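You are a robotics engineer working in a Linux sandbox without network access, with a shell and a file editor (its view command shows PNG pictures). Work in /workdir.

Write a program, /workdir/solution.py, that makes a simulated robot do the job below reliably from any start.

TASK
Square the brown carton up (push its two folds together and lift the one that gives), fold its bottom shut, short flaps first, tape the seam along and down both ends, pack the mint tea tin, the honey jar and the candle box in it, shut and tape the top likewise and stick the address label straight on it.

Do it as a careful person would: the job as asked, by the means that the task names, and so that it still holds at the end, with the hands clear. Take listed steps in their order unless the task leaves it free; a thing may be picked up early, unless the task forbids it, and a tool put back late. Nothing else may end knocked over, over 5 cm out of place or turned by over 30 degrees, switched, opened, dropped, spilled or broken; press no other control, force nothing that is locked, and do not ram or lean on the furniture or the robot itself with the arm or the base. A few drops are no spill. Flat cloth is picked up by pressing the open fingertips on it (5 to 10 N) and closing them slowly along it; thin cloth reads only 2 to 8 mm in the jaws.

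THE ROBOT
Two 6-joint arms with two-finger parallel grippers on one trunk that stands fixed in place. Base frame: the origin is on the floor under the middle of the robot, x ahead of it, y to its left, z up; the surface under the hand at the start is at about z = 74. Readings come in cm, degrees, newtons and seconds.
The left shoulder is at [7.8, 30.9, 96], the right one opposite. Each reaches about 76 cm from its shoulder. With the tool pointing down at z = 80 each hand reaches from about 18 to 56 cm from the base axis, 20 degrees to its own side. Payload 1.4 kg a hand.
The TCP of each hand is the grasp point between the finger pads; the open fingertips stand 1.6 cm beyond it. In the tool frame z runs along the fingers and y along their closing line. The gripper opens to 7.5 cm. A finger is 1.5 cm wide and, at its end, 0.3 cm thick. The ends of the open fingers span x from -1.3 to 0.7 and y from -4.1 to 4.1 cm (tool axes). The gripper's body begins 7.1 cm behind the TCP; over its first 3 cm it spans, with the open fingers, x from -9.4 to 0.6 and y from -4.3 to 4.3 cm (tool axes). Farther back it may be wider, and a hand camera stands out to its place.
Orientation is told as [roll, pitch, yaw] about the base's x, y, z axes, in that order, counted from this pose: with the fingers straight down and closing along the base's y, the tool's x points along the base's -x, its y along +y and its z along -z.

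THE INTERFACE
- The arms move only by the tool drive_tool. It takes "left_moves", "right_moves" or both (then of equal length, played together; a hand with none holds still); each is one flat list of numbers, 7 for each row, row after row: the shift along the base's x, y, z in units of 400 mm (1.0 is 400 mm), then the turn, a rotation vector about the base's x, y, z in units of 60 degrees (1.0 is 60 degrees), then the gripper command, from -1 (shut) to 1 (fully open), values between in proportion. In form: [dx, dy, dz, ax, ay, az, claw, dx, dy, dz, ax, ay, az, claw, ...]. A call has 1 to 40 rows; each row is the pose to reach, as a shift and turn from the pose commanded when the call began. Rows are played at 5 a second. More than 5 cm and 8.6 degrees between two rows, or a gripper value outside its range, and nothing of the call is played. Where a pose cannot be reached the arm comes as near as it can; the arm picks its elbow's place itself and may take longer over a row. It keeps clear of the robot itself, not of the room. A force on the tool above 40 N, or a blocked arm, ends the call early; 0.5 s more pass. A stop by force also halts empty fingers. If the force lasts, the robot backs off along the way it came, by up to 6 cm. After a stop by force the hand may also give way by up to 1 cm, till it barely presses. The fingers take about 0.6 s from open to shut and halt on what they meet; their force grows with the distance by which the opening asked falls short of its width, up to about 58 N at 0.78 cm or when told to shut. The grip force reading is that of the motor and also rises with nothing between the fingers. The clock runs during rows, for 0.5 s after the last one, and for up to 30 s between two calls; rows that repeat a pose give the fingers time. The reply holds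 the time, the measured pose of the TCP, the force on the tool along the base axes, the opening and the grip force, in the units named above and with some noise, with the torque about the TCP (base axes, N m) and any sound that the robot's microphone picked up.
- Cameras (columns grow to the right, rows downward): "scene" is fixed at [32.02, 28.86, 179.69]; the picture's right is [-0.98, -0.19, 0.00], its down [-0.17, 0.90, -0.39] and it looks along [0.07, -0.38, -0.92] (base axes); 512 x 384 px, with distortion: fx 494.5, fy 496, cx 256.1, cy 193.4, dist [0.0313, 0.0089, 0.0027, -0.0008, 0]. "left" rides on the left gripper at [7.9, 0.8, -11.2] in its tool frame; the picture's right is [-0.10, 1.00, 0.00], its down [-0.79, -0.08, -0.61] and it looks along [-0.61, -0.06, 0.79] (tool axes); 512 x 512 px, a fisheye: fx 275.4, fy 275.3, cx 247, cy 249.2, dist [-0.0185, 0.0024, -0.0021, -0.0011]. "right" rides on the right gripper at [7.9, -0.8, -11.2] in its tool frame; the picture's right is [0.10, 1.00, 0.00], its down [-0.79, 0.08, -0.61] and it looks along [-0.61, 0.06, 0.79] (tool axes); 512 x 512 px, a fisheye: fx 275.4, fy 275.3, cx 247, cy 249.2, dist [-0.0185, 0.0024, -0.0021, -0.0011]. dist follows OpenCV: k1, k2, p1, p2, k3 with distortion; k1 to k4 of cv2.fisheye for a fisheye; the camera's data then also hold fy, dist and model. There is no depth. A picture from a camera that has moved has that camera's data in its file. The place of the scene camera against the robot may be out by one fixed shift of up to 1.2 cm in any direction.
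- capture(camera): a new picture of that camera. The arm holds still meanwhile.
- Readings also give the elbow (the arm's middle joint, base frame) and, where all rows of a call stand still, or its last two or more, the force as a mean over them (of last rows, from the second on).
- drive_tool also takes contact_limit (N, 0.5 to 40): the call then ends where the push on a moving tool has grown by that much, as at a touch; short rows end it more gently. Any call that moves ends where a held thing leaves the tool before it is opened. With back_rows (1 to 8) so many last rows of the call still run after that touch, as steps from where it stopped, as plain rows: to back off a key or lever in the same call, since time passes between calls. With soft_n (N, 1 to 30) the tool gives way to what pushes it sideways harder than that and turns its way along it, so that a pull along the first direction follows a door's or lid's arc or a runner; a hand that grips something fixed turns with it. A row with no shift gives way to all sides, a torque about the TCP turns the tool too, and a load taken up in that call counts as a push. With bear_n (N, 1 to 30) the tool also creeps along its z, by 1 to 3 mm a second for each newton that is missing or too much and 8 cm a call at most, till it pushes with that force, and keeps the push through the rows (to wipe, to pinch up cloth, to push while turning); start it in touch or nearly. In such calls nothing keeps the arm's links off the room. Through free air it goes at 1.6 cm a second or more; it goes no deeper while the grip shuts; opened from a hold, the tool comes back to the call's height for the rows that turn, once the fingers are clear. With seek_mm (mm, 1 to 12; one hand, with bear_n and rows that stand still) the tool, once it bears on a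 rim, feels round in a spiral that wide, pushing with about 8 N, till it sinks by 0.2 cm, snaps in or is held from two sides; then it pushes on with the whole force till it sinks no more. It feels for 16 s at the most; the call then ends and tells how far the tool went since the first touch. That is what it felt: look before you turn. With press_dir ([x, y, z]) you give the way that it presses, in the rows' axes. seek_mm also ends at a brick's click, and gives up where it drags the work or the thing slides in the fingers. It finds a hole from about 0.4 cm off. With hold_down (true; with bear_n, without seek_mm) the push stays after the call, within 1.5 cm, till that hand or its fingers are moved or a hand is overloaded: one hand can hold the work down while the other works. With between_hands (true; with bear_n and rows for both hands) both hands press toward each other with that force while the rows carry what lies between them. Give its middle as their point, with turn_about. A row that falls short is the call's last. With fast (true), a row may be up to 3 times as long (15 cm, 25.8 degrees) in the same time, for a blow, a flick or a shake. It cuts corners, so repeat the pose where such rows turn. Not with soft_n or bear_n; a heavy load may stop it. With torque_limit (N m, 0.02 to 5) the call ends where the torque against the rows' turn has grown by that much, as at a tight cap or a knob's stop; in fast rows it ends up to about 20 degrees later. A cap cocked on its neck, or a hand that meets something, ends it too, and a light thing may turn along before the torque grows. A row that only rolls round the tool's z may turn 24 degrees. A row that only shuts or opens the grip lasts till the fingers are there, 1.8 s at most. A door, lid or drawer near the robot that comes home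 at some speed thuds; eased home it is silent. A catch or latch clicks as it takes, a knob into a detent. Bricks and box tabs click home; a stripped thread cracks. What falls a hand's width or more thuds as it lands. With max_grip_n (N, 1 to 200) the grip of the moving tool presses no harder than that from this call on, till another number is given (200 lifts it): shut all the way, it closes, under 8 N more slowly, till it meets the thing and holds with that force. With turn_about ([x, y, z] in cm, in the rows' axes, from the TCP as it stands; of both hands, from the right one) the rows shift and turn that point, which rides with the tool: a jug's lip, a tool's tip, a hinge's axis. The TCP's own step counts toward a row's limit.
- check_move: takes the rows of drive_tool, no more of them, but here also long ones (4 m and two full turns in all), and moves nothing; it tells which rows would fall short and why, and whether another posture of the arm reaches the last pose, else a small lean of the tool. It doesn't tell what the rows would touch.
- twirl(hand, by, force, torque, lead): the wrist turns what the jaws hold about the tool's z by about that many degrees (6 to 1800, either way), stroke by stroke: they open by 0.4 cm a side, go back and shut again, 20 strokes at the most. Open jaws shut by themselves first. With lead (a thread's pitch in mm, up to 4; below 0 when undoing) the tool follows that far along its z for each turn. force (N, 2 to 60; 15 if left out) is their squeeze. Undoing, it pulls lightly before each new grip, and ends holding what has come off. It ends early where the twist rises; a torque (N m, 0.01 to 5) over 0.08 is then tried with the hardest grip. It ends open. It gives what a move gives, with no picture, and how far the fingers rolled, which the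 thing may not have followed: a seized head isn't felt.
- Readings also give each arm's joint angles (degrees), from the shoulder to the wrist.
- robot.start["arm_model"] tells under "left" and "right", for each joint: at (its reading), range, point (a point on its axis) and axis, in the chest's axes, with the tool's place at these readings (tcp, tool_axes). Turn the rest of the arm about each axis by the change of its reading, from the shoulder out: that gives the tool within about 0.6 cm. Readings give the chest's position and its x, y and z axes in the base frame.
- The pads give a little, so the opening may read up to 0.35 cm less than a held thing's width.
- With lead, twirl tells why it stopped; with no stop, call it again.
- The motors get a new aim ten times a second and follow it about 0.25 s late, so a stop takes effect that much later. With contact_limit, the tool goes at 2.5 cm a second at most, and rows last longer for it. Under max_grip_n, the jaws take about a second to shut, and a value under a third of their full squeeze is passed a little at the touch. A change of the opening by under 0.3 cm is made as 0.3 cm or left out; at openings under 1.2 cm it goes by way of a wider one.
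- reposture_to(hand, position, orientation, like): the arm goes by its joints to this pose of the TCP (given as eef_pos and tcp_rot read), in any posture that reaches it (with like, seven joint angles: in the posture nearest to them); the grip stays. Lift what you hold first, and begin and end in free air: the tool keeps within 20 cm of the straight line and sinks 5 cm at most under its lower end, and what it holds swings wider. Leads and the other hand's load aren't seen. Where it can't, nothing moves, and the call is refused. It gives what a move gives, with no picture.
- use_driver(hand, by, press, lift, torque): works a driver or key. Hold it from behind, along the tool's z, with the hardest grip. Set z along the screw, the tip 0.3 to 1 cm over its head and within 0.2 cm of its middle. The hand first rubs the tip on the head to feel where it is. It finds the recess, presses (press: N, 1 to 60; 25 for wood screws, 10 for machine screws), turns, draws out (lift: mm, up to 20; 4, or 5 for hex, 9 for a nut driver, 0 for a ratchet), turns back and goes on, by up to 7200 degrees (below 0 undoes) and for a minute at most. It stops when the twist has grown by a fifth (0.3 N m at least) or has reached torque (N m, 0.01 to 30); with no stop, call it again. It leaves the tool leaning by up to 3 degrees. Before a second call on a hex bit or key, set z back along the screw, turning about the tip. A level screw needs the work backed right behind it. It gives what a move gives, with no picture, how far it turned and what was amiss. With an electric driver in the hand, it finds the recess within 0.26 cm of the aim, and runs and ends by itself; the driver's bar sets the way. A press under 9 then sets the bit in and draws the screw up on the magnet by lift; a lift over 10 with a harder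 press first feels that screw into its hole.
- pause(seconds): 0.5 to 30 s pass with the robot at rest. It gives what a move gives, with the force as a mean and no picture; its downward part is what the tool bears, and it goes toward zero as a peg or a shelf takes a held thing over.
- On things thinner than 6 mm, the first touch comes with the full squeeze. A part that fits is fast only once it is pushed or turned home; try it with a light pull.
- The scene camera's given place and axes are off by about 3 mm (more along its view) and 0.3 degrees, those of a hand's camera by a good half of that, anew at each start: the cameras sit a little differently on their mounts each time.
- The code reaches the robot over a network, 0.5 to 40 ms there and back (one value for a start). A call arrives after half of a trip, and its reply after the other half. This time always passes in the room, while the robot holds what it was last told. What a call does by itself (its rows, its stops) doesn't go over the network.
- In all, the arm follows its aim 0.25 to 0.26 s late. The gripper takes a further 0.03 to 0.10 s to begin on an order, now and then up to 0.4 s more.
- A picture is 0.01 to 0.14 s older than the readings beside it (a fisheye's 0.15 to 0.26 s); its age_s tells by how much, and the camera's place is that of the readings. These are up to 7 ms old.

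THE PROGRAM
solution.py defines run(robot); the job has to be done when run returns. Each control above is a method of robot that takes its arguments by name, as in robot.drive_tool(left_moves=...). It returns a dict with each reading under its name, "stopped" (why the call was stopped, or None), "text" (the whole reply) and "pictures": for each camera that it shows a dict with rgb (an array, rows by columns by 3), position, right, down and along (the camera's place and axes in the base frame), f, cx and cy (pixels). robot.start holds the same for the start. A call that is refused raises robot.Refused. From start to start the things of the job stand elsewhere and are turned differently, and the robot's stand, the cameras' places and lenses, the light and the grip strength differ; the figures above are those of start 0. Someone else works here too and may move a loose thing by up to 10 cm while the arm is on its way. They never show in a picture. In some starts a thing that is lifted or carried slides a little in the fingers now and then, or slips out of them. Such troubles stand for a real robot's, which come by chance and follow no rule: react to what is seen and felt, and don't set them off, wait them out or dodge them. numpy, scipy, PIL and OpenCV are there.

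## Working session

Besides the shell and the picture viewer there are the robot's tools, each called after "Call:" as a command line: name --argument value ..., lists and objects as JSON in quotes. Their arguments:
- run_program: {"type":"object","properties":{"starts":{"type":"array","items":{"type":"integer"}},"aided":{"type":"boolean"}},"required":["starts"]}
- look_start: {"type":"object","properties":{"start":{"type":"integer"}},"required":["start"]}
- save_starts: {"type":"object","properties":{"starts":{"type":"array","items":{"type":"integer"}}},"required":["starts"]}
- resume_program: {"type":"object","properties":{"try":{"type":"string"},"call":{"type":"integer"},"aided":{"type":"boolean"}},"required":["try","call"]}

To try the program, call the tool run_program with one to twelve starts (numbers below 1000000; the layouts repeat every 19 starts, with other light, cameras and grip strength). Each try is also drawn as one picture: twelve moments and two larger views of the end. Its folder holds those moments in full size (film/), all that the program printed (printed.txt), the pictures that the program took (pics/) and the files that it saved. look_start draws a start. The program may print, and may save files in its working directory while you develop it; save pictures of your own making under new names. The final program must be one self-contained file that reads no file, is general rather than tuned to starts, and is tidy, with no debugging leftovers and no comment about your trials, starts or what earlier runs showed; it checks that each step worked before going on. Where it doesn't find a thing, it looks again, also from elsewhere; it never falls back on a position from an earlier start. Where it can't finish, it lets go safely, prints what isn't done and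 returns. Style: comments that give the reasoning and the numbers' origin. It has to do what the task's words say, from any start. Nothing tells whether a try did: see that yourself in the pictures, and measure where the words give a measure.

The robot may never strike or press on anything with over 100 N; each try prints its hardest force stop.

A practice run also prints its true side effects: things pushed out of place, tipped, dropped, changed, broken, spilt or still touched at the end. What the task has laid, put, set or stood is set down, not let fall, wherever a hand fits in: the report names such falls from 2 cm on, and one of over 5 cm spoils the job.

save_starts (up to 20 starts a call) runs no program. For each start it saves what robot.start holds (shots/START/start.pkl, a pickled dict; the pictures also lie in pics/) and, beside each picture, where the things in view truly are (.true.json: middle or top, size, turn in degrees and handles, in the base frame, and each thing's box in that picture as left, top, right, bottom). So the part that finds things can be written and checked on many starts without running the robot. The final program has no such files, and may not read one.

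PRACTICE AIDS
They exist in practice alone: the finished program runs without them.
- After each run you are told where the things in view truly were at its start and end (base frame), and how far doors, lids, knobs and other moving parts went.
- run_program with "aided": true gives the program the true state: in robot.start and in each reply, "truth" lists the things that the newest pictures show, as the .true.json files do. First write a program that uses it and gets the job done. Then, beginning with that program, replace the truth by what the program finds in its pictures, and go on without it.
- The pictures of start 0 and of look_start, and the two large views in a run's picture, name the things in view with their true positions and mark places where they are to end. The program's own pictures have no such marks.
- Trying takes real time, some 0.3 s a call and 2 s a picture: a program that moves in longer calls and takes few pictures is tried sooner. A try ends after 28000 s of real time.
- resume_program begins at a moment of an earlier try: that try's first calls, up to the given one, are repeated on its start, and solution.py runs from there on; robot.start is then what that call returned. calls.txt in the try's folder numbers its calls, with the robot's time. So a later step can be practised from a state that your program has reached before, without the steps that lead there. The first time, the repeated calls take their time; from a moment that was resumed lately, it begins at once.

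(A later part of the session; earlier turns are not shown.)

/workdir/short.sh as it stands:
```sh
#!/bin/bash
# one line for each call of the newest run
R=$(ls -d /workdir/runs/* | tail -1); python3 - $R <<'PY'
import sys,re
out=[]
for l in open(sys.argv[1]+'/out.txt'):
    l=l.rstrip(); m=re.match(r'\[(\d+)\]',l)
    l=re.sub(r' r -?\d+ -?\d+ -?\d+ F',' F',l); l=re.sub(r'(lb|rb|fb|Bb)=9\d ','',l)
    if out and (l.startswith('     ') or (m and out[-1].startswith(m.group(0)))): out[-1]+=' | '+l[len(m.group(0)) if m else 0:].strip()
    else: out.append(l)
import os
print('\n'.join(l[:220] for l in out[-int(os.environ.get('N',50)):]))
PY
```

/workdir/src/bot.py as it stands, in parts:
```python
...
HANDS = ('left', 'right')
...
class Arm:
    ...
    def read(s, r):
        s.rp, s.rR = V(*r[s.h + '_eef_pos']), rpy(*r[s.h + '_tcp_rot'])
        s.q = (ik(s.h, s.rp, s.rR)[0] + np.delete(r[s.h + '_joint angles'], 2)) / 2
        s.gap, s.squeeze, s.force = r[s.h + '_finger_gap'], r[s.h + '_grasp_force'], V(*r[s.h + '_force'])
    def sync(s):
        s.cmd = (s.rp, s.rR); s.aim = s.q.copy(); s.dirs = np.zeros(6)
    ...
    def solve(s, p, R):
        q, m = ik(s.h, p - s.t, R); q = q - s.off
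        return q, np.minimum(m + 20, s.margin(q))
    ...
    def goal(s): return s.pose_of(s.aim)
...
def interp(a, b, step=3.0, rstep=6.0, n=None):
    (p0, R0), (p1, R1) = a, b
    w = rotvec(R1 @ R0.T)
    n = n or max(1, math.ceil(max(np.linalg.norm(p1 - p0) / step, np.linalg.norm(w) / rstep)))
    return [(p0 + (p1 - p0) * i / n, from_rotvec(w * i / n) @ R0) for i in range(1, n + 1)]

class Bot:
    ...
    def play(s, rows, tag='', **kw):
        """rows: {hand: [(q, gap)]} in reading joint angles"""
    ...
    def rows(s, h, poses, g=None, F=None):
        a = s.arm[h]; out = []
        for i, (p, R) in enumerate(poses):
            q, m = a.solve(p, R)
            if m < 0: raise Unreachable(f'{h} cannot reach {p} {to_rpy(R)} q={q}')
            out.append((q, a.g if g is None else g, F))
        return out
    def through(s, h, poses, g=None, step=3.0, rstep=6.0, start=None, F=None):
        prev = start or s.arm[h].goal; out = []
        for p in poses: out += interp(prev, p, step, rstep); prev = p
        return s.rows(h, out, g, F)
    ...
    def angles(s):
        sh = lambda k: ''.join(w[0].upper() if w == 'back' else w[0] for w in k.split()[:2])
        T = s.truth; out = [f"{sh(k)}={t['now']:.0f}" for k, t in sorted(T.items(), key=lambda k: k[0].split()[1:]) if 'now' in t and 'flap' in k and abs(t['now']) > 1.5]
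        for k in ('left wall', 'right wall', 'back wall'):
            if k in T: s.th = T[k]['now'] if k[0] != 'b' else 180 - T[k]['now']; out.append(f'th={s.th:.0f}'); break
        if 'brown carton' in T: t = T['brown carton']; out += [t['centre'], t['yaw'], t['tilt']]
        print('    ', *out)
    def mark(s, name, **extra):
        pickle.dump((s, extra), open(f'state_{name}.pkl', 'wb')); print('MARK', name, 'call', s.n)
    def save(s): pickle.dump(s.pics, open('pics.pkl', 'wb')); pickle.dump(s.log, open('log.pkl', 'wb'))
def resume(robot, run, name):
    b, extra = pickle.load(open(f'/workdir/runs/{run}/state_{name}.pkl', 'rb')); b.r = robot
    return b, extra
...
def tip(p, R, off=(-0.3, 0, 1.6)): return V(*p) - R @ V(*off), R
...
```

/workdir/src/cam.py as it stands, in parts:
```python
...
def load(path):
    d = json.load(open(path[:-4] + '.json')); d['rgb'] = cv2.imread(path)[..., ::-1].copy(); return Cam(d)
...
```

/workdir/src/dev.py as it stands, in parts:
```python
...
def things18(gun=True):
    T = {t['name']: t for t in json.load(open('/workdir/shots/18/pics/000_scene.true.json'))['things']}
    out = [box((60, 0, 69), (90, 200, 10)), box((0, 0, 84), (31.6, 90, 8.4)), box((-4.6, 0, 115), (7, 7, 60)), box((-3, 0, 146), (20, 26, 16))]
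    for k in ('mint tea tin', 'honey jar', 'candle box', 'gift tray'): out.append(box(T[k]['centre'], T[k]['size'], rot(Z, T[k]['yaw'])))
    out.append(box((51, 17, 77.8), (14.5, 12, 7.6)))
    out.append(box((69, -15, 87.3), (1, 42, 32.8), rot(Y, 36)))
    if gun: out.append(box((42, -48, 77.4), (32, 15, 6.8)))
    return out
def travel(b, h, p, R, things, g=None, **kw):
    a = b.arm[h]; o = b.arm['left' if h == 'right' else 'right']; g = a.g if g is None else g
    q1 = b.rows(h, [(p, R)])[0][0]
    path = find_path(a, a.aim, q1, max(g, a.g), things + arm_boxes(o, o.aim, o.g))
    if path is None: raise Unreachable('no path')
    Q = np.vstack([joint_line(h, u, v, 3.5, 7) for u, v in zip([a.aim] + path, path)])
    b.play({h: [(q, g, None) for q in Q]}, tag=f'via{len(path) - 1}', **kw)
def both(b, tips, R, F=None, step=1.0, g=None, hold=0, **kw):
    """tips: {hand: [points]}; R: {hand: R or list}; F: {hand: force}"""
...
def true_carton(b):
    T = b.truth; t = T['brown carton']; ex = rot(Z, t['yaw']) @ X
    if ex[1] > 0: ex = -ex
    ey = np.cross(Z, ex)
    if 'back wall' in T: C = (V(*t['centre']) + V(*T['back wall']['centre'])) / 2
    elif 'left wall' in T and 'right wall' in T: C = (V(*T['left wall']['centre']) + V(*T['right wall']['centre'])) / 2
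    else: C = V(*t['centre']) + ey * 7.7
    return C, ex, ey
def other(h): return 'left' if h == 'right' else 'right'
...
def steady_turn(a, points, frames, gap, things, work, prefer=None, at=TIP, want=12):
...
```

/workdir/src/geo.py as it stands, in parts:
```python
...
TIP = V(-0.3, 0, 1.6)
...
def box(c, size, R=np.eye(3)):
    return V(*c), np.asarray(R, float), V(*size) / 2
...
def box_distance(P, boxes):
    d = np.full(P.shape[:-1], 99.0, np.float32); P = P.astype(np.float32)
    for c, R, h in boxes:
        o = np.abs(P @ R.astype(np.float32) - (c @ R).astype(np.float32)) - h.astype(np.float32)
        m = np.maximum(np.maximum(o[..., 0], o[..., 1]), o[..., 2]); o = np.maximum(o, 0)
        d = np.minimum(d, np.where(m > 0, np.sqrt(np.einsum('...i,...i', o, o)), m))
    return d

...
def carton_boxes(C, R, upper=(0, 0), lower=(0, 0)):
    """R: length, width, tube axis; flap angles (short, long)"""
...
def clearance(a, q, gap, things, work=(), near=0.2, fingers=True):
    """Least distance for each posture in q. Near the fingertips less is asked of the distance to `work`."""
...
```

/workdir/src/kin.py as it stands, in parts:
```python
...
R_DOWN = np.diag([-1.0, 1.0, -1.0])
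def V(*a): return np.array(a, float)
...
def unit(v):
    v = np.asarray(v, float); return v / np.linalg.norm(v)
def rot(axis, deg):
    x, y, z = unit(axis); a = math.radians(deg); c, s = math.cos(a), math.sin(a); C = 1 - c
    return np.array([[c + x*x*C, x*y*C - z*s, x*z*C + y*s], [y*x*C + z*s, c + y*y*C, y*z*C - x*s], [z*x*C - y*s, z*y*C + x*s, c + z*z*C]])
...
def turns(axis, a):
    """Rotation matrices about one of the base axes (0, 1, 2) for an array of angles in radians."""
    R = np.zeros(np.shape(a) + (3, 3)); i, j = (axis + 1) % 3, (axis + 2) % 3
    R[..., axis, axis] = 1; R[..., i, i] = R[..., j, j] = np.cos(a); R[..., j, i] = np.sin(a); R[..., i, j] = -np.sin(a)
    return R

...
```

```bash
cd /workdir && grep -H "TEST" runs/05[5-9]*/out.txt | cut -c1-200; ls runs/060_start18 runs/060_start18/film; python3 - <<'E'
import json
T=json.load(open('/workdir/shots/18/pics/000_scene.true.json'))['things']
for t in T: print(json.dumps(t)[:330])
E
```

```text
runs/055_start18/out.txt:TEST -4 -2.3 0
runs/055_start18/out.txt:TEST 0 -3.2 0
runs/055_start18/out.txt:TEST -4 1 0
runs/055_start18/out.txt:TEST 0 -2.3 0.5
runs/055_start18/out.txt:TEST 0 -2.3 0
runs/056_start18/out.txt:TEST -5 -2.3 6
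runs/056_start18/out.txt:TEST -5 -2.3 2
runs/056_start18/out.txt:TEST 0 -2.3 6
runs/056_start18/out.txt:TEST 0 -2.3 12
runs/056_start18/out.txt:TEST 0 -2.3 18
runs/056_start18/out.txt:TEST 3 -2.3 6
runs/057_start18/out.txt:TEST 6 9 [[86.4, 86.4, 90], [86.4, 86.4, 90], [86.5, 86.4, 90], [86.5, 86.4, 90], [86.5, 86.4, 90]]
runs/057_start18/out.txt:TEST 3 9 [[86.4, 86.4, 90], [86.4, 86.4, 90], [86.4, 86.4, 90], [86.5, 86.4, 90], [86.5, 86.4, 90]]
runs/057_start18/out.txt:TEST 0 9 [[86.4, 86.4, 90], [86.4, 86.4, 90], [86.4, 86.4, 90], [86.4, 86.4, 90], [86.5, 86.4, 90]]
runs/057_start18/out.txt:TEST -3 9 [[86.4, 86.4, 90], [86.4, 86.4, 90], [86.4, 86.4, 90], [86.4, 86.4, 90], [86.5, 86.4, 90]]
runs/057_start18/out.txt:TEST -6 9 [[86.4, 86.4, 90], [86.4, 86.4, 90], [86.4, 86.4, 90], [86.4, 86.4, 90], [86.4, 86.4, 90]]
runs/058_start18/out.txt:TEST 20 0 0 n [ 0.34 -0.    0.94] hand -1.7 carton -1.1 ez 0.1 [ 3.8 -4.7  7.1]
runs/058_start18/out.txt:TEST 28 0 0 n [0.47 0.   0.88] hand 1.4 carton 1.3 ez -0.1 [-5.   7.   6.3]
runs/058_start18/out.txt:TEST 28 90 0 n [ 0.   -0.47  0.88] hand -1.6 carton -1.1 ez -0.1 [ 2.6 -4.1  5. ]
runs/058_start18/out.txt:TEST 28 -90 0 n [0.   0.47 0.88] hand 2.1 carton 2.0 ez -0.4 [-4.2  5.3  5.7]
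runs/058_start18/out.txt:TEST 45 0 0 n [ 0.71 -0.    0.71] hand -3.6 carton 0.0 ez -1.5 [ 2.  -1.2  1.4]
runs/058_start18/out.txt:TEST 45 90 0 n [ 0.   -0.71  0.71] hand 2.4 carton 2.3 ez -0.3 [-3.4  5.   6.6]
runs/058_start18/out.txt:TEST 45 -45 0 n [0.5  0.5  0.71] hand -2.2 carton -1.6 ez -0.1 [ 2.8 -4.2  4.9]
runs/058_start18/out.txt:TEST 28 0 3 n [0.47 0.   0.88] hand 1.7 carton 1.5 ez -0.1 [-6.1  7.5  5.6]
runs/058_start18/out.txt:TEST 45 0 3 n [0.71 0.   0.71] hand -2.5 carton 0.0 ez -0.3 [ 3.6 -3.6  2.1]
runs/058_start18/out.txt:TEST 28 90 3 n [ 0.   -0.47  0.88] hand 1.5 carton 1.3 ez -0.3 [-5.5  7.   6.5]
runs/059_start18/out.txt:TEST 28 0 0 hand -1.3 carton -1.0 ez 0.2 [ 2.2 -6.1  4.9]
runs/059_start18/out.txt:TEST 28 90 0 hand 1.8 carton 1.7 ez -0.2 [-2.9  6.   5.2]
runs/059_start18/out.txt:TEST 28 0 -6 hand -1.3 carton -1.1 ez 0.1 [ 0.6 -5.2  4.4]
runs/059_start18/out.txt:TEST 28 90 -6 hand 1.6 carton 1.4 ez -0.1 [-2.6  6.7  7. ]
runs/059_start18/out.txt:TEST 45 90 3 hand -1.5 carton 0.1 ez -0.2 [ 1.9 -4.5  2.7]
runs/060_start18:
calls.txt
film
film.png
log.pkl
out.txt
pics.pkl
printed.txt
solution.py

runs/060_start18/film:
00_397s.png
01_397s.png
02_397s.png
03_397s.png
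04_397s.png
05_397s.png
06_418s.png
07_418s.png
08_418s.png
09_418s.png
10_418s.png
11_418s.png
{"name": "brown carton", "centre": [40.7, -8.1, 74.2], "size": [22.0, 9.6, 0.4], "yaw": -85.0, "tilt": 0, "foot_top_z": [74.0, 74.3]}
{"name": "mint tea tin", "centre": [31.5, 24.4, 78.0], "size": [5.0, 5.0, 6.8], "yaw": -90.0, "tilt": 0, "foot_top_z": [74.6, 81.4], "box": [127, 177, 154, 206]}
{"name": "brown carton inside", "top": [36.5, -8.5, 81.8], "size": [20.8, 13.8], "yaw": -85.0}
{"name": "honey jar", "centre": [31.5, 17.0, 77.8], "size": [5.0, 5.0, 6.4], "yaw": -90.0, "tilt": 0, "foot_top_z": [74.6, 81.0], "box": [155, 188, 177, 213]}
{"name": "candle box", "centre": [31.5, 9.6, 77.1], "size": [9.0, 4.6, 5.0], "yaw": 0.0, "tilt": 0, "foot_top_z": [74.6, 79.6], "box": [177, 189, 207, 230]}
{"name": "address label", "centre": [49.4, 17.0, 81.5], "size": [7.6, 11.4, 0.0], "yaw": -90.0, "tilt": 0, "foot_top_z": [81.4, 81.6], "box": [169, 116, 210, 160]}
{"name": "brown carton front bottom flap", "centre": [32.1, -8.8, 74.2], "handles": [[28.9, -5.5, 74.2]], "moves": "turns", "axis": [-0.08, 1.0, 0.0], "pivot": [35.9, -8.5, 74.2], "now": 0.0, "shut_open": [90.0, 0.0], "box": [215, 223, 279, 252]}
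{"name": "brown carton left bottom flap", "centre": [32.2, -5.3, 74.8], "handles": [[29.4, -7.9, 74.9]], "moves": "turns", "axis": [0.08, -1.0, 0.03], "pivot": [36.0, -5.0, 74.8], "now": 0.0, "shut_open": [90.0, 0.0], "box": [216, 208, 275, 247]}
{"name": "brown carton left wall", "centre": [40.4, -4.6, 74.8], "moves": "turns", "axis": [-1.0, -0.08, 0.0], "pivot": [41.0, -12.1, 74.9], "now": 2.0, "shut_open": [90.0, 0.0], "box": [222, 179, 280, 221]}
{"name": "brown carton back bottom flap", "centre": [33.3, -23.8, 75.1], "handles": [[30.6, -27.6, 75.1]], "moves": "turns", "axis": [0.08, -1.0, 0.0], "pivot": [37.1, -23.5, 75.1], "now": 0.0, "shut_open": [90.0, 0.0], "box": [269, 222, 353, 270]}
{"name": "brown carton back wall", "centre": [41.9, -23.1, 75.1], "moves": "turns", "axis": [-1.0, -0.08, 0.0], "pivot": [42.8, -34.0, 74.9], "now": 178.0, "shut_open": [90.0, 0.0], "box": [275, 197, 362, 243]}
{"name": "brown carton left top flap", "centre": [48.7, -4.0, 74.8], "handles": [[51.6, -3.7, 74.8]], "moves": "turns", "axis": [-0.08, 1.0, -0.03], "pivot": [44.8, -4.3, 74.8], "now": 0.0, "shut_open": [90.0, 0.0], "box": [232, 155, 254, 182]}
{"name": "brown carton front top flap", "centre": [49.3, -7.4, 74.2], "handles": [[52.3, -7.2, 74.2]], "moves": "turns", "axis": [0.08, -1.0, 0.0], "pivot": [45.5, -7.7, 74.2], "now": 0.0, "shut_open": [90.0, 0.0]}
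{"name": "brown carton back top flap", "centre": [50.5, -22.4, 75.1], "handles": [[53.5, -22.1, 75.1]], "moves": "turns", "axis": [-0.08, 1.0, 0.0], "pivot": [46.7, -22.7, 75.1], "now": 0.0, "shut_open": [90.0, 0.0], "box": [303, 169, 365, 209]}
{"name": "gift tray", "centre": [31.5, 17.0, 74.7], "size": [22.0, 14.0, 1.4], "yaw": -90.0, "tilt": 0, "foot_top_z": [74.0, 75.4], "box": [121, 168, 214, 241]}
{"name": "leaflet", "centre": [69.0, -15.0, 87.3], "size": [42.0, 19.3, 26.5], "yaw": -90.0, "tilt": 0, "foot_top_z": [74.0, 100.5], "box": [240, 32, 421, 175]}
```

```bash
cd /workdir && cat > src/exp.py <<'E'
from dev import *
def run(robot):
    b, e = resume(robot, '055_start18', 'c2')
    try:
        C, ex, ey = true_carton(b); T = things18(True); R = {h: b.arm[h].goal[1] for h in HANDS}
        def go(P, F, out=0, step=0.7): both(b, {h: [p - ex * SIDE[h] * (11.4 + out) for p in P] for h in HANDS}, R, {h: ex * SIDE[h] * F for h in HANDS}, step=step, g=0)
        go([C - Z * 2.3], 0, 3); C, ex, ey = true_carton(b); Rc = np.column_stack([ex, ey, Z]); C[2] = 86.4
        P0 = C - ey * 4 - Z * 7.2
        path = [P0 + ey * f + Z * u for f, u in ((0.3, 1.5), (0.8, 3), (1.5, 4.5), (2.3, 6), (3, 7), (3, 8), (2, 9), (1, 10.5), (1, 12), (2, 13), (4, 12), (6, 10), (7.5, 8), (8, 7))]
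        bis = V(math.sin(0.47), 0, math.cos(0.47))
        for h in HANDS:
            P = [p - ex * SIDE[h] * 10.8 for p in (P0, path[4], path[9], path[-1])]
            s, r, m, c = steady_turn(b.arm[h], P, [Rc] * 4, 0, T, [[box(C, (21.4, 30, 32), Rc)]] * 4, lambda Rs: -3 * (np.degrees(np.arccos((Rs @ bis)[:, 0] * SIDE[h])) / 30) ** 2)
            R[h] = Rc @ r; print(h, r[:, 2], r[:, 0], r @ bis, m, c)
            travel(b, h, *tip(P[0] - ex * SIDE[h] * 3, R[h]), T + carton_boxes(C, Rc, (90, 90)))
        go([P0], 0, 2); go([P0], 0, 0, 0.4); go([P0], 5, -0.6, 0.3)
        for p in path: go([p], 5, -0.6)
        go([p], 0, 2.5)
    finally: b.save()
E
python3 dry.py
```

```text
left [ 0.92 -0.08 -0.39] [-0.01  0.98 -0.21] [ 0.82  0.37 -0.44] 11.60527200969291 1.7817186832427978
right [-0.78  0.33 -0.53] [-0.51 -0.82  0.26] [-0.93 -0.08 -0.36] 20.35416917509751 2.110409736633301
DRY OK
```

Call:
resume_program --try "055_start18" --call 179 --aided true

```text
start 18: the program ran to its end; ended at 427 s after 21 calls; force stops 0; side effects: none; picture: runs/061_start18/film.png
truly, at the start (base frame, cm): brown carton middle [40.7, -8.1, 74.2], turned -85.0 degrees; mint tea tin middle [31.5, 24.4, 78.0], turned -90.0 degrees; brown carton inside top [36.5, -8.5, 81.8], turned -85.0 degrees; honey jar middle [31.5, 17.0, 77.8], turned -90.0 degrees; candle box middle [31.5, 9.6, 77.1], turned 0.0 degrees; address label middle [49.4, 17.0, 81.5], turned -90.0 degrees; brown carton front bottom flap middle [32.1, -8.8, 74.2], turned to 0.0 degrees (shut 90.0, open 0.0); brown carton left bottom flap middle [32.2, -5.3, 74.8], turned to 0.0 degrees (shut 90.0, open 0.0); brown carton left wall middle [40.4, -4.6, 74.8], turned to 2.0 degrees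 (shut 90.0, open 0.0); brown carton back bottom flap middle [33.3, -23.8, 75.1], turned to 0.0 degrees (shut 90.0, open 0.0); brown carton back wall middle [41.9, -23.1, 75.1], turned to 178.0 degrees (shut 90.0, open 0.0); brown carton left top flap middle [48.7, -4.0, 74.8], turned to 0.0 degrees (shut 90.0, open 0.0); brown carton front top flap middle [49.3, -7.4, 74.2], turned to 0.0 degrees (shut 90.0, open 0.0); brown carton back top flap middle [50.5, -22.4, 75.1], turned to 0.0 degrees (shut 90.0, open 0.0); gift tray middle [31.5, 17.0, 74.7], turned -90.0 degrees; leaflet middle [69.0, -15.0, 87.3], turned -90.0 degrees
truly, at the end (base frame, cm): brown carton middle [53.8, -10.4, 89.5], turned -94.0 degrees; mint tea tin middle [31.5, 24.4, 78.0], turned -90.0 degrees; brown carton inside top [58.0, -10.6, 81.9], turned -94.0 degrees; honey jar middle [31.5, 17.0, 77.8], turned -90.0 degrees; candle box middle [31.5, 9.6, 77.1], turned 0.0 degrees; address label middle [49.4, 17.0, 81.5], turned -90.0 degrees; brown carton left top flap middle [46.3, 0.9, 81.8], turned to 0.9 degrees (shut 90.0, open 0.0); brown carton right top flap middle [44.9, -21.3, 81.9], turned to 0.9 degrees (shut 90.0, open 0.0); brown carton right wall middle [53.1, -21.8, 81.8], turned to 87.5 degrees (shut 90.0, open 0.0); brown carton front top flap middle [45.2, -9.8, 89.4], turned to 1.2 degrees (shut 90.0, open 0.0); brown carton left wall middle [54.5, 0.5, 81.8], turned to 87.5 degrees (shut 90.0, open 0.0); brown carton back top flap middle [45.2, -10.5, 74.2], turned to 1.0 degrees (shut 90.0, open 0.0); brown carton left bottom flap middle [58.2, -3.5, 82.0], turned to 97.4 degrees (shut 90.0, open 0.0); label feeder middle [52.0, 17.0, 77.7], turned -90.0 degrees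; gift tray middle [31.5, 17.0, 74.7], turned -90.0 degrees; brown carton front bottom flap middle [58.6, -10.6, 85.7], turned to 90.4 degrees (shut 90.0, open 0.0)
truly, parts that move: brown carton front bottom flap turns from 90 (shut) to 0 (open) degrees: 0 at the start, 0 to 90.4 on the way, 90.4 at the end; brown carton left bottom flap turns from 90 (shut) to 0 (open) degrees: 0 at the start, 0 to 99 on the way, 97.4 at the end; brown carton left wall turns from 90 (shut) to 0 (open) degrees: 2 at the start, 2 to 87.5 on the way, 87.5 at the end; brown carton back bottom flap turns from 90 (shut) to 0 (open) degrees: 0 at the start, 0 to 90.4 on the way, 90.4 at the end; brown carton back wall turns from 90 (shut) to 0 (open) degrees: 178 at the start, 92.5 to 178 on the way, 92.5 at the end; brown carton left top flap turns from 90 (shut) to 0 (open) degrees: 0 at the start, 0 to 2.3 on the way, 0.9 at the end; brown carton front top flap turns from 90 (shut) to 0 (open) degrees: 0 at the start, 0 to 1.3 on the way, 1.2 at the end; brown carton back top flap turns from 90 (shut) to 0 (open) degrees: 0 at the start, -0.5 to 1.1 on the way, 1 at the end
wall 28
```

```bash
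cd /workdir && ./short.sh
```

```text
[180]  l 36.3 1.2 84.7 e 0.1 0.2 -0.2 F 2 -3 -5 | r 42.6 -29.5 84.6 e 0.0 -0.0 -0.1 F -2 4 2 | th=88 [32.3, -16.0, 86.4] -75.0 90
left [ 0.91 -0.13 -0.4 ] [ 0.04  0.97 -0.22] [ 0.83  0.32 -0.46] 12.392798390823287 1.922431182861328
[181] via0 l 32.5 -0.5 79.8 e 0.7 -0.2 1.1 F 1 1 6
right [-0.77  0.34 -0.53] [-0.53 -0.82  0.24] [-0.93 -0.06 -0.37] 20.746143276885775 2.1553794860839846
[182] via0 r 39.1 -30.0 80.1 e 0.2 0.1 -0.0 F -3 3 3
[183]  l 32.6 -0.9 79.8 e 0.5 -0.4 1.0 F -1 2 5 | r 39.0 -29.6 80.1 e -0.1 0.1 -0.0 F 2 -3 -3 | th=88 [32.3, -16.0, 86.4] -75.0 90
[184]  l 33.1 -2.9 79.8 e 0.1 0.0 0.3 F -1 3 5 | r 38.4 -27.6 80.1 e 0.1 -0.5 -0.2 F 3 -6 -3 | lt=2 rt=2 th=88 [32.4, -16.0, 86.4] -76.0 90
[185]  l 33.3 -3.4 79.8 e 0.1 -1.0 0.9 F -1 3 2 | r 38.3 -27.1 80.1 e -0.8 1.1 0.3 F 2 -3 -4 | th=88 [53.9, -10.4, 89.6] -93.0 180
[186]  l 33.6 -3.4 81.3 e 0.4 -1.3 1.9 F 1 -2 -5 | r 38.6 -27.0 81.6 e -0.9 1.0 0.5 F -0 -0 -3 | th=88 [53.8, -10.4, 89.5] -93.0 180
[187]  l 34.1 -3.2 82.8 e 0.3 -1.1 1.7 F -1 -1 -3 | r 39.1 -26.9 83.1 e -0.8 1.0 0.5 F -1 -2 -3 | th=88 [53.8, -10.4, 89.5] -93.0 180
[188]  l 34.8 -3.0 84.3 e 0.5 -1.3 1.7 F -1 0 -3 | r 39.7 -26.7 84.6 e -0.8 1.0 0.5 F -2 -1 -3 | th=88 [53.8, -10.4, 89.5] -93.0 180
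[189]  l 35.5 -2.8 85.8 e 0.4 -1.3 1.9 F -1 -1 -4 | r 40.5 -26.5 86.1 e -0.8 1.0 0.5 F 0 -1 -3 | th=88 [53.8, -10.4, 89.5] -93.0 180
[190]  l 36.2 -2.7 86.8 e 0.4 -1.3 1.7 F -1 -1 -3 | r 41.2 -26.3 87.1 e -0.8 1.0 0.5 F -0 -0 -2 | th=88 [53.8, -10.4, 89.5] -93.0 180
[191]  l 36.2 -2.7 87.8 e 0.3 -1.2 1.7 F -1 -1 -4 | r 41.2 -26.3 88.1 e -0.7 1.0 0.6 F -0 -1 -2 | th=88 [53.8, -10.4, 89.5] -93.0 180
[192]  l 35.2 -2.9 88.8 e 0.2 -1.3 1.6 F 4 -2 -3 | r 40.2 -26.5 89.1 e -0.8 1.2 0.5 F 4 -2 -2 | th=88 [53.8, -10.4, 89.5] -93.0 180
[193]  l 34.3 -3.2 90.3 e 0.1 -1.1 1.6 F 4 -2 -3 | r 39.3 -26.8 90.6 e -0.9 1.2 0.5 F 2 -1 -2 | th=88 [53.8, -10.4, 89.5] -93.0 180
[194]  l 34.3 -3.2 91.8 e 0.3 -1.1 1.8 F 1 0 -4 | r 39.3 -26.8 92.1 e -0.6 1.0 0.5 F -1 0 -3 | th=88 [53.8, -10.4, 89.5] -93.0 180
[195]  l 35.2 -2.9 92.8 e 0.3 -1.0 1.6 F 0 -0 -3 | r 40.2 -26.5 93.1 e -0.6 0.9 0.4 F -4 1 -0 | th=88 [53.8, -10.4, 89.5] -93.0 180
[196]  l 37.2 -2.4 91.8 e 0.1 -1.1 1.5 F -4 1 2 | r 42.2 -26.0 92.1 e -0.8 1.0 0.7 F -5 2 1 | th=88 [53.8, -10.4, 89.5] -93.0 180
[197]  l 39.1 -1.9 89.8 e 0.1 -1.1 1.5 F -4 1 2 | r 44.1 -25.5 90.1 e -0.7 1.1 0.6 F -4 2 1 | th=88 [53.8, -10.4, 89.5] -93.0 180
[198]  l 40.5 -1.5 87.8 e -0.0 -1.1 1.4 F -4 2 2 | r 45.5 -25.1 88.1 e -0.8 1.1 0.5 F -6 1 0 | th=88 [53.8, -10.4, 89.5] -93.0 180
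[199]  l 41.0 -1.4 86.8 e -0.1 -1.2 1.4 F -4 2 3 | r 46.0 -25.0 87.1 e -0.9 1.2 0.6 F -6 1 2 | th=88 [53.8, -10.4, 89.5] -93.0 180
[200]  l 40.2 1.6 86.8 e 0.2 -0.0 -0.3 F 2 -2 -3 | r 46.8 -28.0 87.1 e 0.0 -0.0 -0.1 F -4 4 2 | th=88 [53.8, -10.4, 89.5] -94.0 180
```

View /workdir/runs/061_start18/film.png

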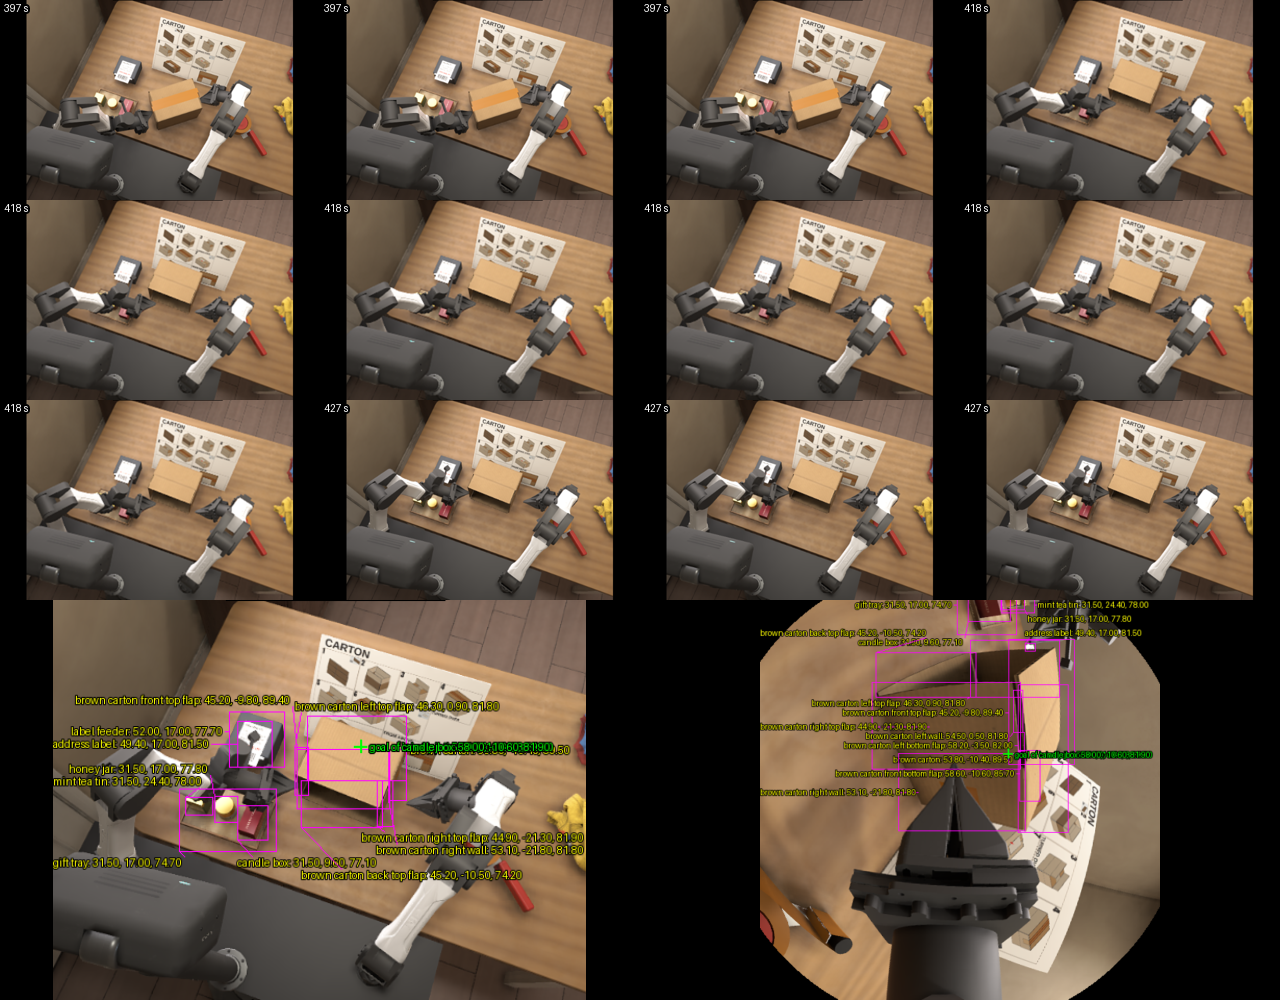

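```bash
cd /workdir && cat >> src/dev.py <<'E'

def fork_poses(E, ex, lean, flip, phis, b0=28, b1=70, play=0.4, gap=7.5):
    ey = np.cross(Z, ex); out = []
    for ph in phis:
        Rc = np.column_stack([ex, ey, Z]) @ rot(X, -ph); be = math.radians(b0 + (b1 - b0) * ph / 90)
        K = E + Rc @ V(0, -15.7 - play, 17.3 + play); A = K - Rc[:, 2] * gap * math.sin(be); B = K + Rc[:, 1] * gap * math.cos(be)
        y = unit(B - A) * flip; z = rot(unit(B - A), lean) @ np.cross(unit(B - A), ex); R = np.column_stack([np.cross(y, z), y, z])
        out.append((tip((A + B) / 2, R), carton_boxes(E + Rc @ V(0, -7.85, 12.3), Rc, (90, 90))))
    return out
def best_fork(b, E, ex, T, hands=HANDS, **kw):
    best = (-99,)
    for h in hands:
        a = b.arm[h]; o = b.arm[other(h)]
        for flip in (1, -1):
            for lean in range(-50, 51, 10):
                P = fork_poses(E, ex, lean, flip, (0, 30, 60, 90), **kw); q, m = a.solve(np.array([p[0][0] for p in P]), np.array([p[0][1] for p in P]))
                if m.min() < 0: continue
                c = min(clearance(a, x, 7.5, T, p[1])[0] for x, p in zip(q, P)); s = min(m.min() / 6, 2) + 3 * min(c, 2) - abs(lean) / 50
                best = max(best, (s, h, flip, lean, m.min(), c))
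    return best
def press_poses(C0, yaw0, C1, yaw1, at, r, n=5):
    out = []
    for t in np.linspace(0, 1, n):
        Rc = rot(Z, yaw0 + (yaw1 - yaw0) * t); out.append(tip(C0 + (C1 - C0) * t + Rc @ at, Rc @ r))
    return out
E
cat > src/exp.py <<'E'
from dev import *
def run(robot):
    b, e = resume(robot, '055_start18', 'c2')
    try:
        C, ex, ey = true_carton(b); T = things18(True); R = {h: b.arm[h].goal[1] for h in HANDS}
        both(b, {h: [C - Z * 2.3 - ex * SIDE[h] * 14.4] for h in HANDS}, R); C, ex, ey = true_carton(b); C[2] = 86.4
        yaw = lambda ex: math.degrees(math.atan2(ex[1], ex[0]))
        travel(b, 'left', V(30, 25, 97), R_DOWN, T + carton_boxes(C, rot(Z, yaw(ex)), (90, 90)))
        h = 'right'; a = b.arm[h]; C1 = V(31, -15, 86.4); best = (-99,)
        for flip in (1, -1):
            for lean in range(-40, 41, 5):
                z = rot(X, lean) @ -Z; y = X * flip; r = np.column_stack([np.cross(y, z), y, z])
                P = press_poses(C, yaw(ex), C1, -88, V(0, 5, 5.0), r); m = a.solve(np.array([p[0] for p in P]), np.array([p[1] for p in P]))[1].min()
                best = max(best, (min(m, 12) - abs(lean) / 10, lean, flip, m, P))
        print(best[:4]); P = best[4]; up = lambda p, d: (p[0] + Z * d, p[1])
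        travel(b, h, *up(P[0], 3), T + carton_boxes(C, rot(Z, yaw(ex)), (90, 90)), g=7.5)
        b.play({h: b.through(h, [up(P[0], 0.3)], step=0.7)}); b.play({h: b.rows(h, [P[0]] * 2, F=-Z * 6)}); b.angles()
        b.play({h: b.through(h, P[1:], step=0.8, F=-Z * 6)}); b.angles(); b.go(h, *up(P[-1], 4)); b.angles()
        C, ex, ey = true_carton(b); E = C + ey * 7.85; E[2] = 74; C[2] = 86.4
        s, h, flip, lean, m, c = best_fork(b, E, ex, T, ['right']); print(s, h, flip, lean, m, c)
        P = [p for p, _ in fork_poses(E, ex, lean, flip, range(0, 91, 3))]
        travel(b, h, P[0][0] - P[0][1][:, 2] * 4, P[0][1], T + carton_boxes(C, rot(Z, yaw(ex)), (90, 90)), g=7.5)
        b.go(h, *P[0], step=1); b.angles(); b.mark('fork')
        for i in range(1, 31, 3): b.play({h: b.rows(h, P[i:i + 3])}); b.angles()
        b.go(h, *up(P[-1], 4)); b.angles()
    finally: b.save()
E
python3 dry.py
```

```text
(11.5, 5, -1, np.float64(15.531967026171202))
Traceback (most recent call last):
  File "/workdir/dry.py", line 24, in <module>
    try: exp.run(f); print('DRY OK')
  File "/workdir/src/exp.py", line 20, in run
    s, h, flip, lean, m, c = best_fork(b, E, ex, T, ['right']); print(s, h, flip, lean, m, c)
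    ^^^^^^^^^^^^^^^^^^^^^^
ValueError: not enough values to unpack (expected 6, got 1)
```

```bash
cd /workdir && cat > t.py <<'E'
import sys; sys.path.insert(0,'src')
from dev import *
b,e=resume(None,'055_start18','c2'); T=things18(True)
for x in (27,31,35):
  for y in (-12,-20):
    for yaw in (-110,-90,-70):
        ex=rot(Z,yaw)@X; E=V(x,y,74)+np.cross(Z,ex)*7.85
        print(x,y,yaw,[np.round(v,1) if not isinstance(v,str) else v for v in best_fork(b,E,ex,T)])
E
python3 t.py | sed 's/np.float64//g;s/np.float32//g;s/np.int64//g'
```

```text
27 -12 -110 [(5.8), 'right', (-1), (30), (14.6), (1.5)]
27 -12 -90 [(3.4), 'right', (-1), (40), (2.9), (1.2)]
27 -12 -70 [(4.6), 'left', (1), (-40), (27.8), (1.1)]
27 -20 -110 [(4.8), 'right', (-1), (30), (5.8), (1.5)]
27 -20 -90 [(-3.9), 'right', (1), (40), (0.7), (-1.1)]
27 -20 -70 [(3.3), 'left', (1), (-40), (4.1), (1.1)]
31 -12 -110 [(6.5), 'right', (-1), (30), (6.9), (2.6)]
31 -12 -90 [(-3.9), 'right', (1), (40), (0.7), (-1.1)]
31 -12 -70 [(4.5), 'left', (1), (-40), (2.9), (1.6)]
31 -20 -110 [(4.7), 'right', (-1), (40), (4.1), (1.6)]
31 -20 -90 [(-99)]
31 -20 -70 [(3.4), 'left', (1), (-50), (12.3), (0.8)]
35 -12 -110 [(5.3), 'right', (-1), (40), (7.6), (1.6)]
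35 -12 -90 [(-99)]
35 -12 -70 [(2.5), 'left', (1), (-50), (6.9), (0.8)]
35 -20 -110 [(1.6), 'right', (-1), (50), (1.7), (0.8)]
35 -20 -90 [(-99)]
35 -20 -70 [(-99)]
```

```bash
cd /workdir && sed -i 's/C1 = V(31, -15, 86.4)/C1 = V(31, -12, 86.4)/; s/C1, -88, V/C1, -108, V/' src/exp.py && sed -i 's/C, ex, ey = true_carton(b); E = C/C, ex, ey = true_carton(b) if type(robot).__name__ != "Fake" else (C1, rot(Z, -108) @ X, rot(Z, -108) @ Y); E = C/' src/exp.py && python3 dry.py
```

```text
(11.5, 5, -1, np.float64(15.531967026171202))
6.150263272771572 right -1 30 4.50157963662943 2.5633996963500976
MARK fork call 188
Traceback (most recent call last):
  File "/workdir/src/bot.py", line 120, in go
    v = s.through(h, [(p0 if p is None else V(*p), R0 if R is None else R)], g, step, rstep)
  File "/workdir/src/bot.py", line 112, in through
    return s.rows(h, out, g, F)
  File "/workdir/src/bot.py", line 106, in rows
    if m < 0: raise Unreachable(f'{h} cannot reach {p} {to_rpy(R)} q={q}')
bot.Unreachable: right cannot reach [ 52.02 -19.94  91.98] [ 22.8  -28.02  60.83] q=[  5.98  49.86  48.49  76.29  57.47 -60.5 ]
```

```bash
cd /workdir && python3 - <<'E'
s=open('src/exp.py').read()
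s=s.replace("""b.angles()
        b.go(h, *up(P[-1], 4)); b.angles()
    finally""","""b.angles()
        b.go(h, P[-1][0] - P[-1][1][:, 2] * 4); b.angles()
    finally""")
open('src/exp.py','w').write(s)
E
python3 dry.py
```

```text
(11.5, 5, -1, np.float64(15.531967026171202))
6.150263272771572 right -1 30 4.50157963662943 2.5633996963500976
MARK fork call 188
Traceback (most recent call last):
  File "/workdir/src/bot.py", line 120, in go
    v = s.through(h, [(p0 if p is None else V(*p), R0 if R is None else R)], g, step, rstep)
  File "/workdir/src/bot.py", line 112, in through
    return s.rows(h, out, g, F)
  File "/workdir/src/bot.py", line 106, in rows
    if m < 0: raise Unreachable(f'{h} cannot reach {p} {to_rpy(R)} q={q}')
bot.Unreachable: right cannot reach [ 52.28 -21.08  91.61] [ 22.8  -28.02  60.83] q=[  4.55  50.75  47.77  77.12  57.6  -62.24]
```

```bash
cd /workdir && sed -i '/P\[-1\]\[1\]\[:, 2\] \* 4/d' src/exp.py && python3 dry.py
```

```text
(11.5, 5, -1, np.float64(15.531967026171202))
6.150263272771572 right -1 30 4.50157963662943 2.5633996963500976
MARK fork call 188
DRY OK
```

Call:
resume_program --try "055_start18" --call 179 --aided true

```text
start 18: the program ran to its end; ended at 419 s after 7 calls; force stops 0; side effects: none; picture: runs/062_start18/film.png
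truly, at the start (base frame, cm): brown carton middle [40.7, -8.1, 74.2], turned -85.0 degrees; mint tea tin middle [31.5, 24.4, 78.0], turned -90.0 degrees; brown carton inside top [36.5, -8.5, 81.8], turned -85.0 degrees; honey jar middle [31.5, 17.0, 77.8], turned -90.0 degrees; candle box middle [31.5, 9.6, 77.1], turned 0.0 degrees; address label middle [49.4, 17.0, 81.5], turned -90.0 degrees; brown carton front bottom flap middle [32.1, -8.8, 74.2], turned to 0.0 degrees (shut 90.0, open 0.0); brown carton left bottom flap middle [32.2, -5.3, 74.8], turned to 0.0 degrees (shut 90.0, open 0.0); brown carton left wall middle [40.4, -4.6, 74.8], turned to 2.0 degrees (shut 90.0, open 0.0); brown carton back bottom flap middle [33.3, -23.8, 75.1], turned to 0.0 degrees (shut 90.0, open 0.0); brown carton back wall middle [41.9, -23.1, 75.1], turned to 178.0 degrees (shut 90.0, open 0.0); brown carton left top flap middle [48.7, -4.0, 74.8], turned to 0.0 degrees (shut 90.0, open 0.0); brown carton front top flap middle [49.3, -7.4, 74.2], turned to 0.0 degrees (shut 90.0, open 0.0); brown carton back top flap middle [50.5, -22.4, 75.1], turned to 0.0 degrees (shut 90.0, open 0.0); gift tray middle [31.5, 17.0, 74.7], turned -90.0 degrees; leaflet middle [69.0, -15.0, 87.3], turned -90.0 degrees
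truly, at the end (base frame, cm): brown carton middle [26.9, -13.7, 86.4], turned -93.0 degrees; mint tea tin middle [31.5, 24.4, 78.0], turned -90.0 degrees; brown carton inside top [34.6, -14.1, 90.6], turned -93.0 degrees; honey jar middle [31.5, 17.0, 77.8], turned -90.0 degrees; candle box middle [31.5, 9.6, 77.1], turned 0.0 degrees; address label middle [49.4, 17.0, 81.5], turned -90.0 degrees; brown carton back bottom flap middle [38.4, -14.9, 91.2], turned to 90.4 degrees (shut 90.0, open 0.0); brown carton front bottom flap middle [30.7, -13.9, 91.2], turned to 90.4 degrees (shut 90.0, open 0.0); brown carton left bottom flap middle [34.8, -7.0, 90.2], turned to 98.9 degrees (shut 90.0, open 0.0); brown carton right bottom flap middle [34.4, -21.8, 90.5], turned to 94.9 degrees (shut 90.0, open 0.0); brown carton back wall middle [42.2, -15.1, 86.4], turned to 92.5 degrees (shut 90.0, open 0.0); brown carton left wall middle [35.1, -3.2, 86.4], turned to 87.5 degrees (shut 90.0, open 0.0); brown carton right wall middle [34.1, -25.6, 86.4], turned to 87.5 degrees (shut 90.0, open 0.0); brown carton back top flap middle [42.3, -15.1, 77.8], turned to -1.1 degrees (shut 90.0, open 0.0); brown carton front top flap middle [27.0, -13.7, 77.8], turned to 1.5 degrees (shut 90.0, open 0.0); brown carton left top flap middle [35.1, -3.3, 78.2], turned to 1.3 degrees (shut 90.0, open 0.0)
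truly, parts that move: brown carton front bottom flap turns from 90 (shut) to 0 (open) degrees: 0 at the start, 0 to 90.4 on the way, 90.4 at the end; brown carton left bottom flap turns from 90 (shut) to 0 (open) degrees: 0 at the start, 0 to 99 on the way, 98.9 at the end; brown carton left wall turns from 90 (shut) to 0 (open) degrees: 2 at the start, 2 to 87.5 on the way, 87.5 at the end; brown carton back bottom flap turns from 90 (shut) to 0 (open) degrees: 0 at the start, 0 to 90.4 on the way, 90.4 at the end; brown carton back wall turns from 90 (shut) to 0 (open) degrees: 178 at the start, 92.5 to 178 on the way, 92.5 at the end; brown carton left top flap turns from 90 (shut) to 0 (open) degrees: 0 at the start, 0 to 1.3 on the way, 1.3 at the end; brown carton front top flap turns from 90 (shut) to 0 (open) degrees: 0 at the start, 0 to 3.1 on the way, 1.5 at the end; brown carton back top flap turns from 90 (shut) to 0 (open) degrees: 0 at the start, -1.5 to 0 on the way, -1.1 at the end
EXC
wall 14
```

```bash
cd /workdir && ./short.sh
```

```text
[180]  l 36.3 1.2 84.7 e 0.2 0.2 -0.0 F 2 -3 -4 | r 42.6 -29.5 84.6 e 0.1 -0.1 -0.0 F -3 4 2 | th=88 [32.3, -16.0, 86.4] -75.0 90
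[181] via0 l 30.0 25.0 97.0 e 0.2 -0.1 0.1 F 0 0 -2
(11.5, 5, -1, np.float64(15.697803146851058))
[182] via1 r 44.3 -13.2 96.0 e 0.2 0.8 0.1 F -6 -3 -2
[183]  r 44.3 -13.2 93.3 e -0.5 0.2 0.2 F 5 2 3
[184]  r 44.3 -13.2 93.0 e -0.4 0.2 0.3 F 3 2 8 | th=88 [32.3, -16.0, 86.4] -75.0 90
[185]  r 35.3 -13.4 93.0 e 1.0 -0.1 0.3 F 4 -0 7 | ft=3 th=88 [26.9, -13.7, 86.4] -93.0 90
[186]  r 35.3 -13.4 97.0 e 0.6 -0.1 0.1 F 1 -1 -2 | th=88 [26.9, -13.7, 86.4] -93.0 90
Traceback (most recent call last):
  File "solution.py", line 6, in run
    try: exp.run(robot) | ~~~~~~~^^^^^^^
  File "/workdir/src/exp.py", line 20, in run
    s, h, flip, lean, m, c = best_fork(b, E, ex, T, ['right']); print(s, h, flip, lean, m, c)
    ^^^^^^^^^^^^^^^^^^^^^^
ValueError: not enough values to unpack (expected 6, got 1)
```

```bash
cd /workdir && cat >> src/geo.py <<'E'

def thread(a, stages, stiff=1.0, keep=500):
    """stages: (positions, orientations, bonus, gap, things, work), each with its candidate poses. Picks one of each."""
    layers = []
    for P, R, bonus, gap, things, work in stages:
        q, m = a.solve(P, R); loss = np.maximum(2 - m / 6, 0) ** 2 - bonus; loss[m < 1] = 999
        ok = np.argsort(loss)[:2 * keep]; ok = ok[loss[ok] < 999]
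        if not len(ok): return None, 0, 0, 999
        c = clearance(a, q[ok], gap, things, work); loss = loss[ok] + 9 * np.maximum(2 - c, 0) ** 2
        i = np.argsort(loss)[:keep]; ok, c, loss = ok[i], c[i], loss[i]; q, m, back = q[ok], m[ok], None
        if layers:
            _, q0, _, _, l0, _ = layers[-1]
            step = l0[None] + stiff * ((q * q).sum(1)[:, None] + (q0 * q0).sum(1)[None] - 2 * q @ q0.T) / 900
            back = step.argmin(1); loss = loss + step.min(1)
        layers.append((ok, q, m, c, loss, back))
    k = layers[-1][4].argmin(); total = layers[-1][4][k]; out = []
    for ok, q, m, c, loss, back in layers[::-1]:
        out.append((ok[k], m[k], c[k])); k = None if back is None else back[k]
    ks, ms, cs = zip(*out[::-1])
    return list(ks), min(ms), min(cs), total
def grid(*axes): return np.stack(np.meshgrid(*axes, indexing='ij'), -1).reshape(-1, len(axes)).astype(float)
E
cat >> src/dev.py <<'E'

def fork_pose(E, ex, ph, par, play=0.4, gap=7.5):
    """par: angle of the closing line to the top, its skew along the edge, lean about it, flip"""
    be, sk, lean = np.radians(par[..., :3]).T; Rc = np.column_stack([ex, np.cross(Z, ex), Z]) @ rot(X, -ph)
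    R = Rc @ turns(0, be) @ turns(2, sk) @ turns(1, lean) @ R_DOWN @ turns(2, np.radians(par[..., 3]))
    g = gap * np.cos(sk) / 2
    mid = E + np.stack([0 * g, -15.7 - play + g * np.cos(be), 17.3 + play - g * np.sin(be)], -1) @ Rc.T
    return mid - R @ TIP, R
def fork_plan(a, E, ex, T):
    phis = (0, 20, 45, 70, 90); best = (999,)
    for flip in (0, 180):
        G = grid(range(20, 75, 5), range(-30, 31, 10), range(-50, 51, 10), [flip]); st = []
        for ph in phis:
            Rc = np.column_stack([ex, np.cross(Z, ex), Z]) @ rot(X, -ph)
            st.append((*fork_pose(E, ex, ph, G), -(G[:, 1] / 30) ** 2 - (G[:, 2] / 60) ** 2 - ((G[:, 0] - 45) / 30) ** 2, 7.5, T, carton_boxes(E + Rc @ V(0, -7.85, 12.3), Rc, (90, 90))))
        ks, m, c, loss = thread(a, st, 3)
        if ks is not None and loss < best[0]: best = (loss, m, c, G[ks])
    if best[0] == 999: return best
    return best[:3] + (best[3], [fork_pose(E, ex, ph, V(*[np.interp(ph, phis, v) for v in best[3].T])) for ph in range(0, 91, 3)])
E
cat > t.py <<'E'
import sys; sys.path.insert(0,'src')
from dev import *
b,e=resume(None,'055_start18','c2'); T=things18(True)
for x in (31,35):
  for y in (-14,-20):
    for yaw in (-93,-70):
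        ex=rot(Z,yaw)@X; E=V(x,y,74)+np.cross(Z,ex)*7.85
        for h in HANDS:
            r=fork_plan(b.arm[h],E,ex,T); print(x,y,yaw,h,np.round(r[:3],1),r[3][[0,2,4]].astype(int).tolist() if len(r)>1 else '')
E
time python3 t.py
```

```text
31 -14 -93 left [999] 
31 -14 -93 right [15.7 14.9  2.1] [[20, 0, -10, 180], [50, -10, 0, 180], [70, -20, 40, 180]]
31 -14 -70 left [ 9.1 10.6  2.1] [[20, -20, -20, 0], [55, 0, -20, 0], [70, 20, -40, 0]]
31 -14 -70 right [31.1  4.7  1.1] [[20, 20, 30, 180], [45, 0, 30, 180], [70, -20, 50, 180]]
31 -20 -93 left [999] 
31 -20 -93 right [18.  17.1  1.7] [[20, 0, -10, 180], [50, -10, 0, 180], [70, -30, 40, 180]]
31 -20 -70 left [10.  12.   1.9] [[20, -20, -30, 0], [55, 0, -30, 0], [70, 10, -50, 0]]
31 -20 -70 right [24.8  4.2  1.7] [[20, 10, 20, 180], [45, -10, 20, 180], [70, -30, 40, 180]]
35 -14 -93 left [999] 
35 -14 -93 right [17.5 11.5  1.7] [[20, 0, -10, 180], [50, -10, 0, 180], [70, -30, 40, 180]]
35 -14 -70 left [ 9.4 13.3  1.9] [[20, -10, -20, 0], [45, 10, -30, 0], [70, 10, -50, 0]]
35 -14 -70 right [181.1   2.   -2.1] [[20, 10, 0, 0], [50, 10, 0, 0], [70, -20, 50, 0]]
35 -20 -93 left [999] 
35 -20 -93 right [19.9 11.4  1.7] [[20, 0, -10, 180], [50, -10, 0, 180], [70, -30, 40, 180]]
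35 -20 -70 left [999] 
35 -20 -70 right [162.3   3.7  -1.9] [[20, 0, 0, 0], [50, 0, 0, 0], [65, -30, 50, 0]]
real	0m2.734s
user	0m4.819s
sys	0m0.128s
```

```bash
cd /workdir && cat > src/exp.py <<'E'
from dev import *
def run(robot):
    b, e = resume(robot, '055_start18', 'c2')
    try:
        a = b.arm['right']; T = things18(True); h = 'right'
        if type(robot).__name__ != 'Fake':
            import pickle; L = pickle.load(open('/workdir/runs/062_start18/log.pkl', 'rb'))
            for k in HANDS:
                b.arm[k].read(robot.start); b.arm[k].sync(); q = [l for l in L if l[0] == k][-1][2]; b.arm[k].cmd = fk(k, q); b.arm[k].g = b.arm[k].gap
            b.last = robot.start; b.n = 186
        else: travel(b, 'left', V(30, 25, 97), R_DOWN, T); travel(b, h, V(35, -13, 97), rpy(0, 0, 0), T)
        C = V(34.6, -14.4, 86.4); ex = rot(Z, -93) @ X; ey = np.cross(Z, ex); E = C + ey * 7.85; E[2] = 74
        r = fork_plan(a, E, ex, T); print(r[:4]); P = r[4]
        travel(b, h, P[0][0] + Z * 5, P[0][1], T + carton_boxes(C, rot(Z, -93), (90, 90)), g=7.5)
        b.go(h, *P[0], step=1); b.angles(); b.mark('fork')
        for i in range(1, 31, 3): b.play({h: b.rows(h, P[i:i + 3])}); b.angles()
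    finally: b.save()
E
python3 dry.py
```

```text
(np.float64(17.33558182470185), np.float64(12.731163004280745), np.float64(1.6722806157998835), array([[ 20.,   0., -10., 180.],
MARK fork call 183
DRY OK
```

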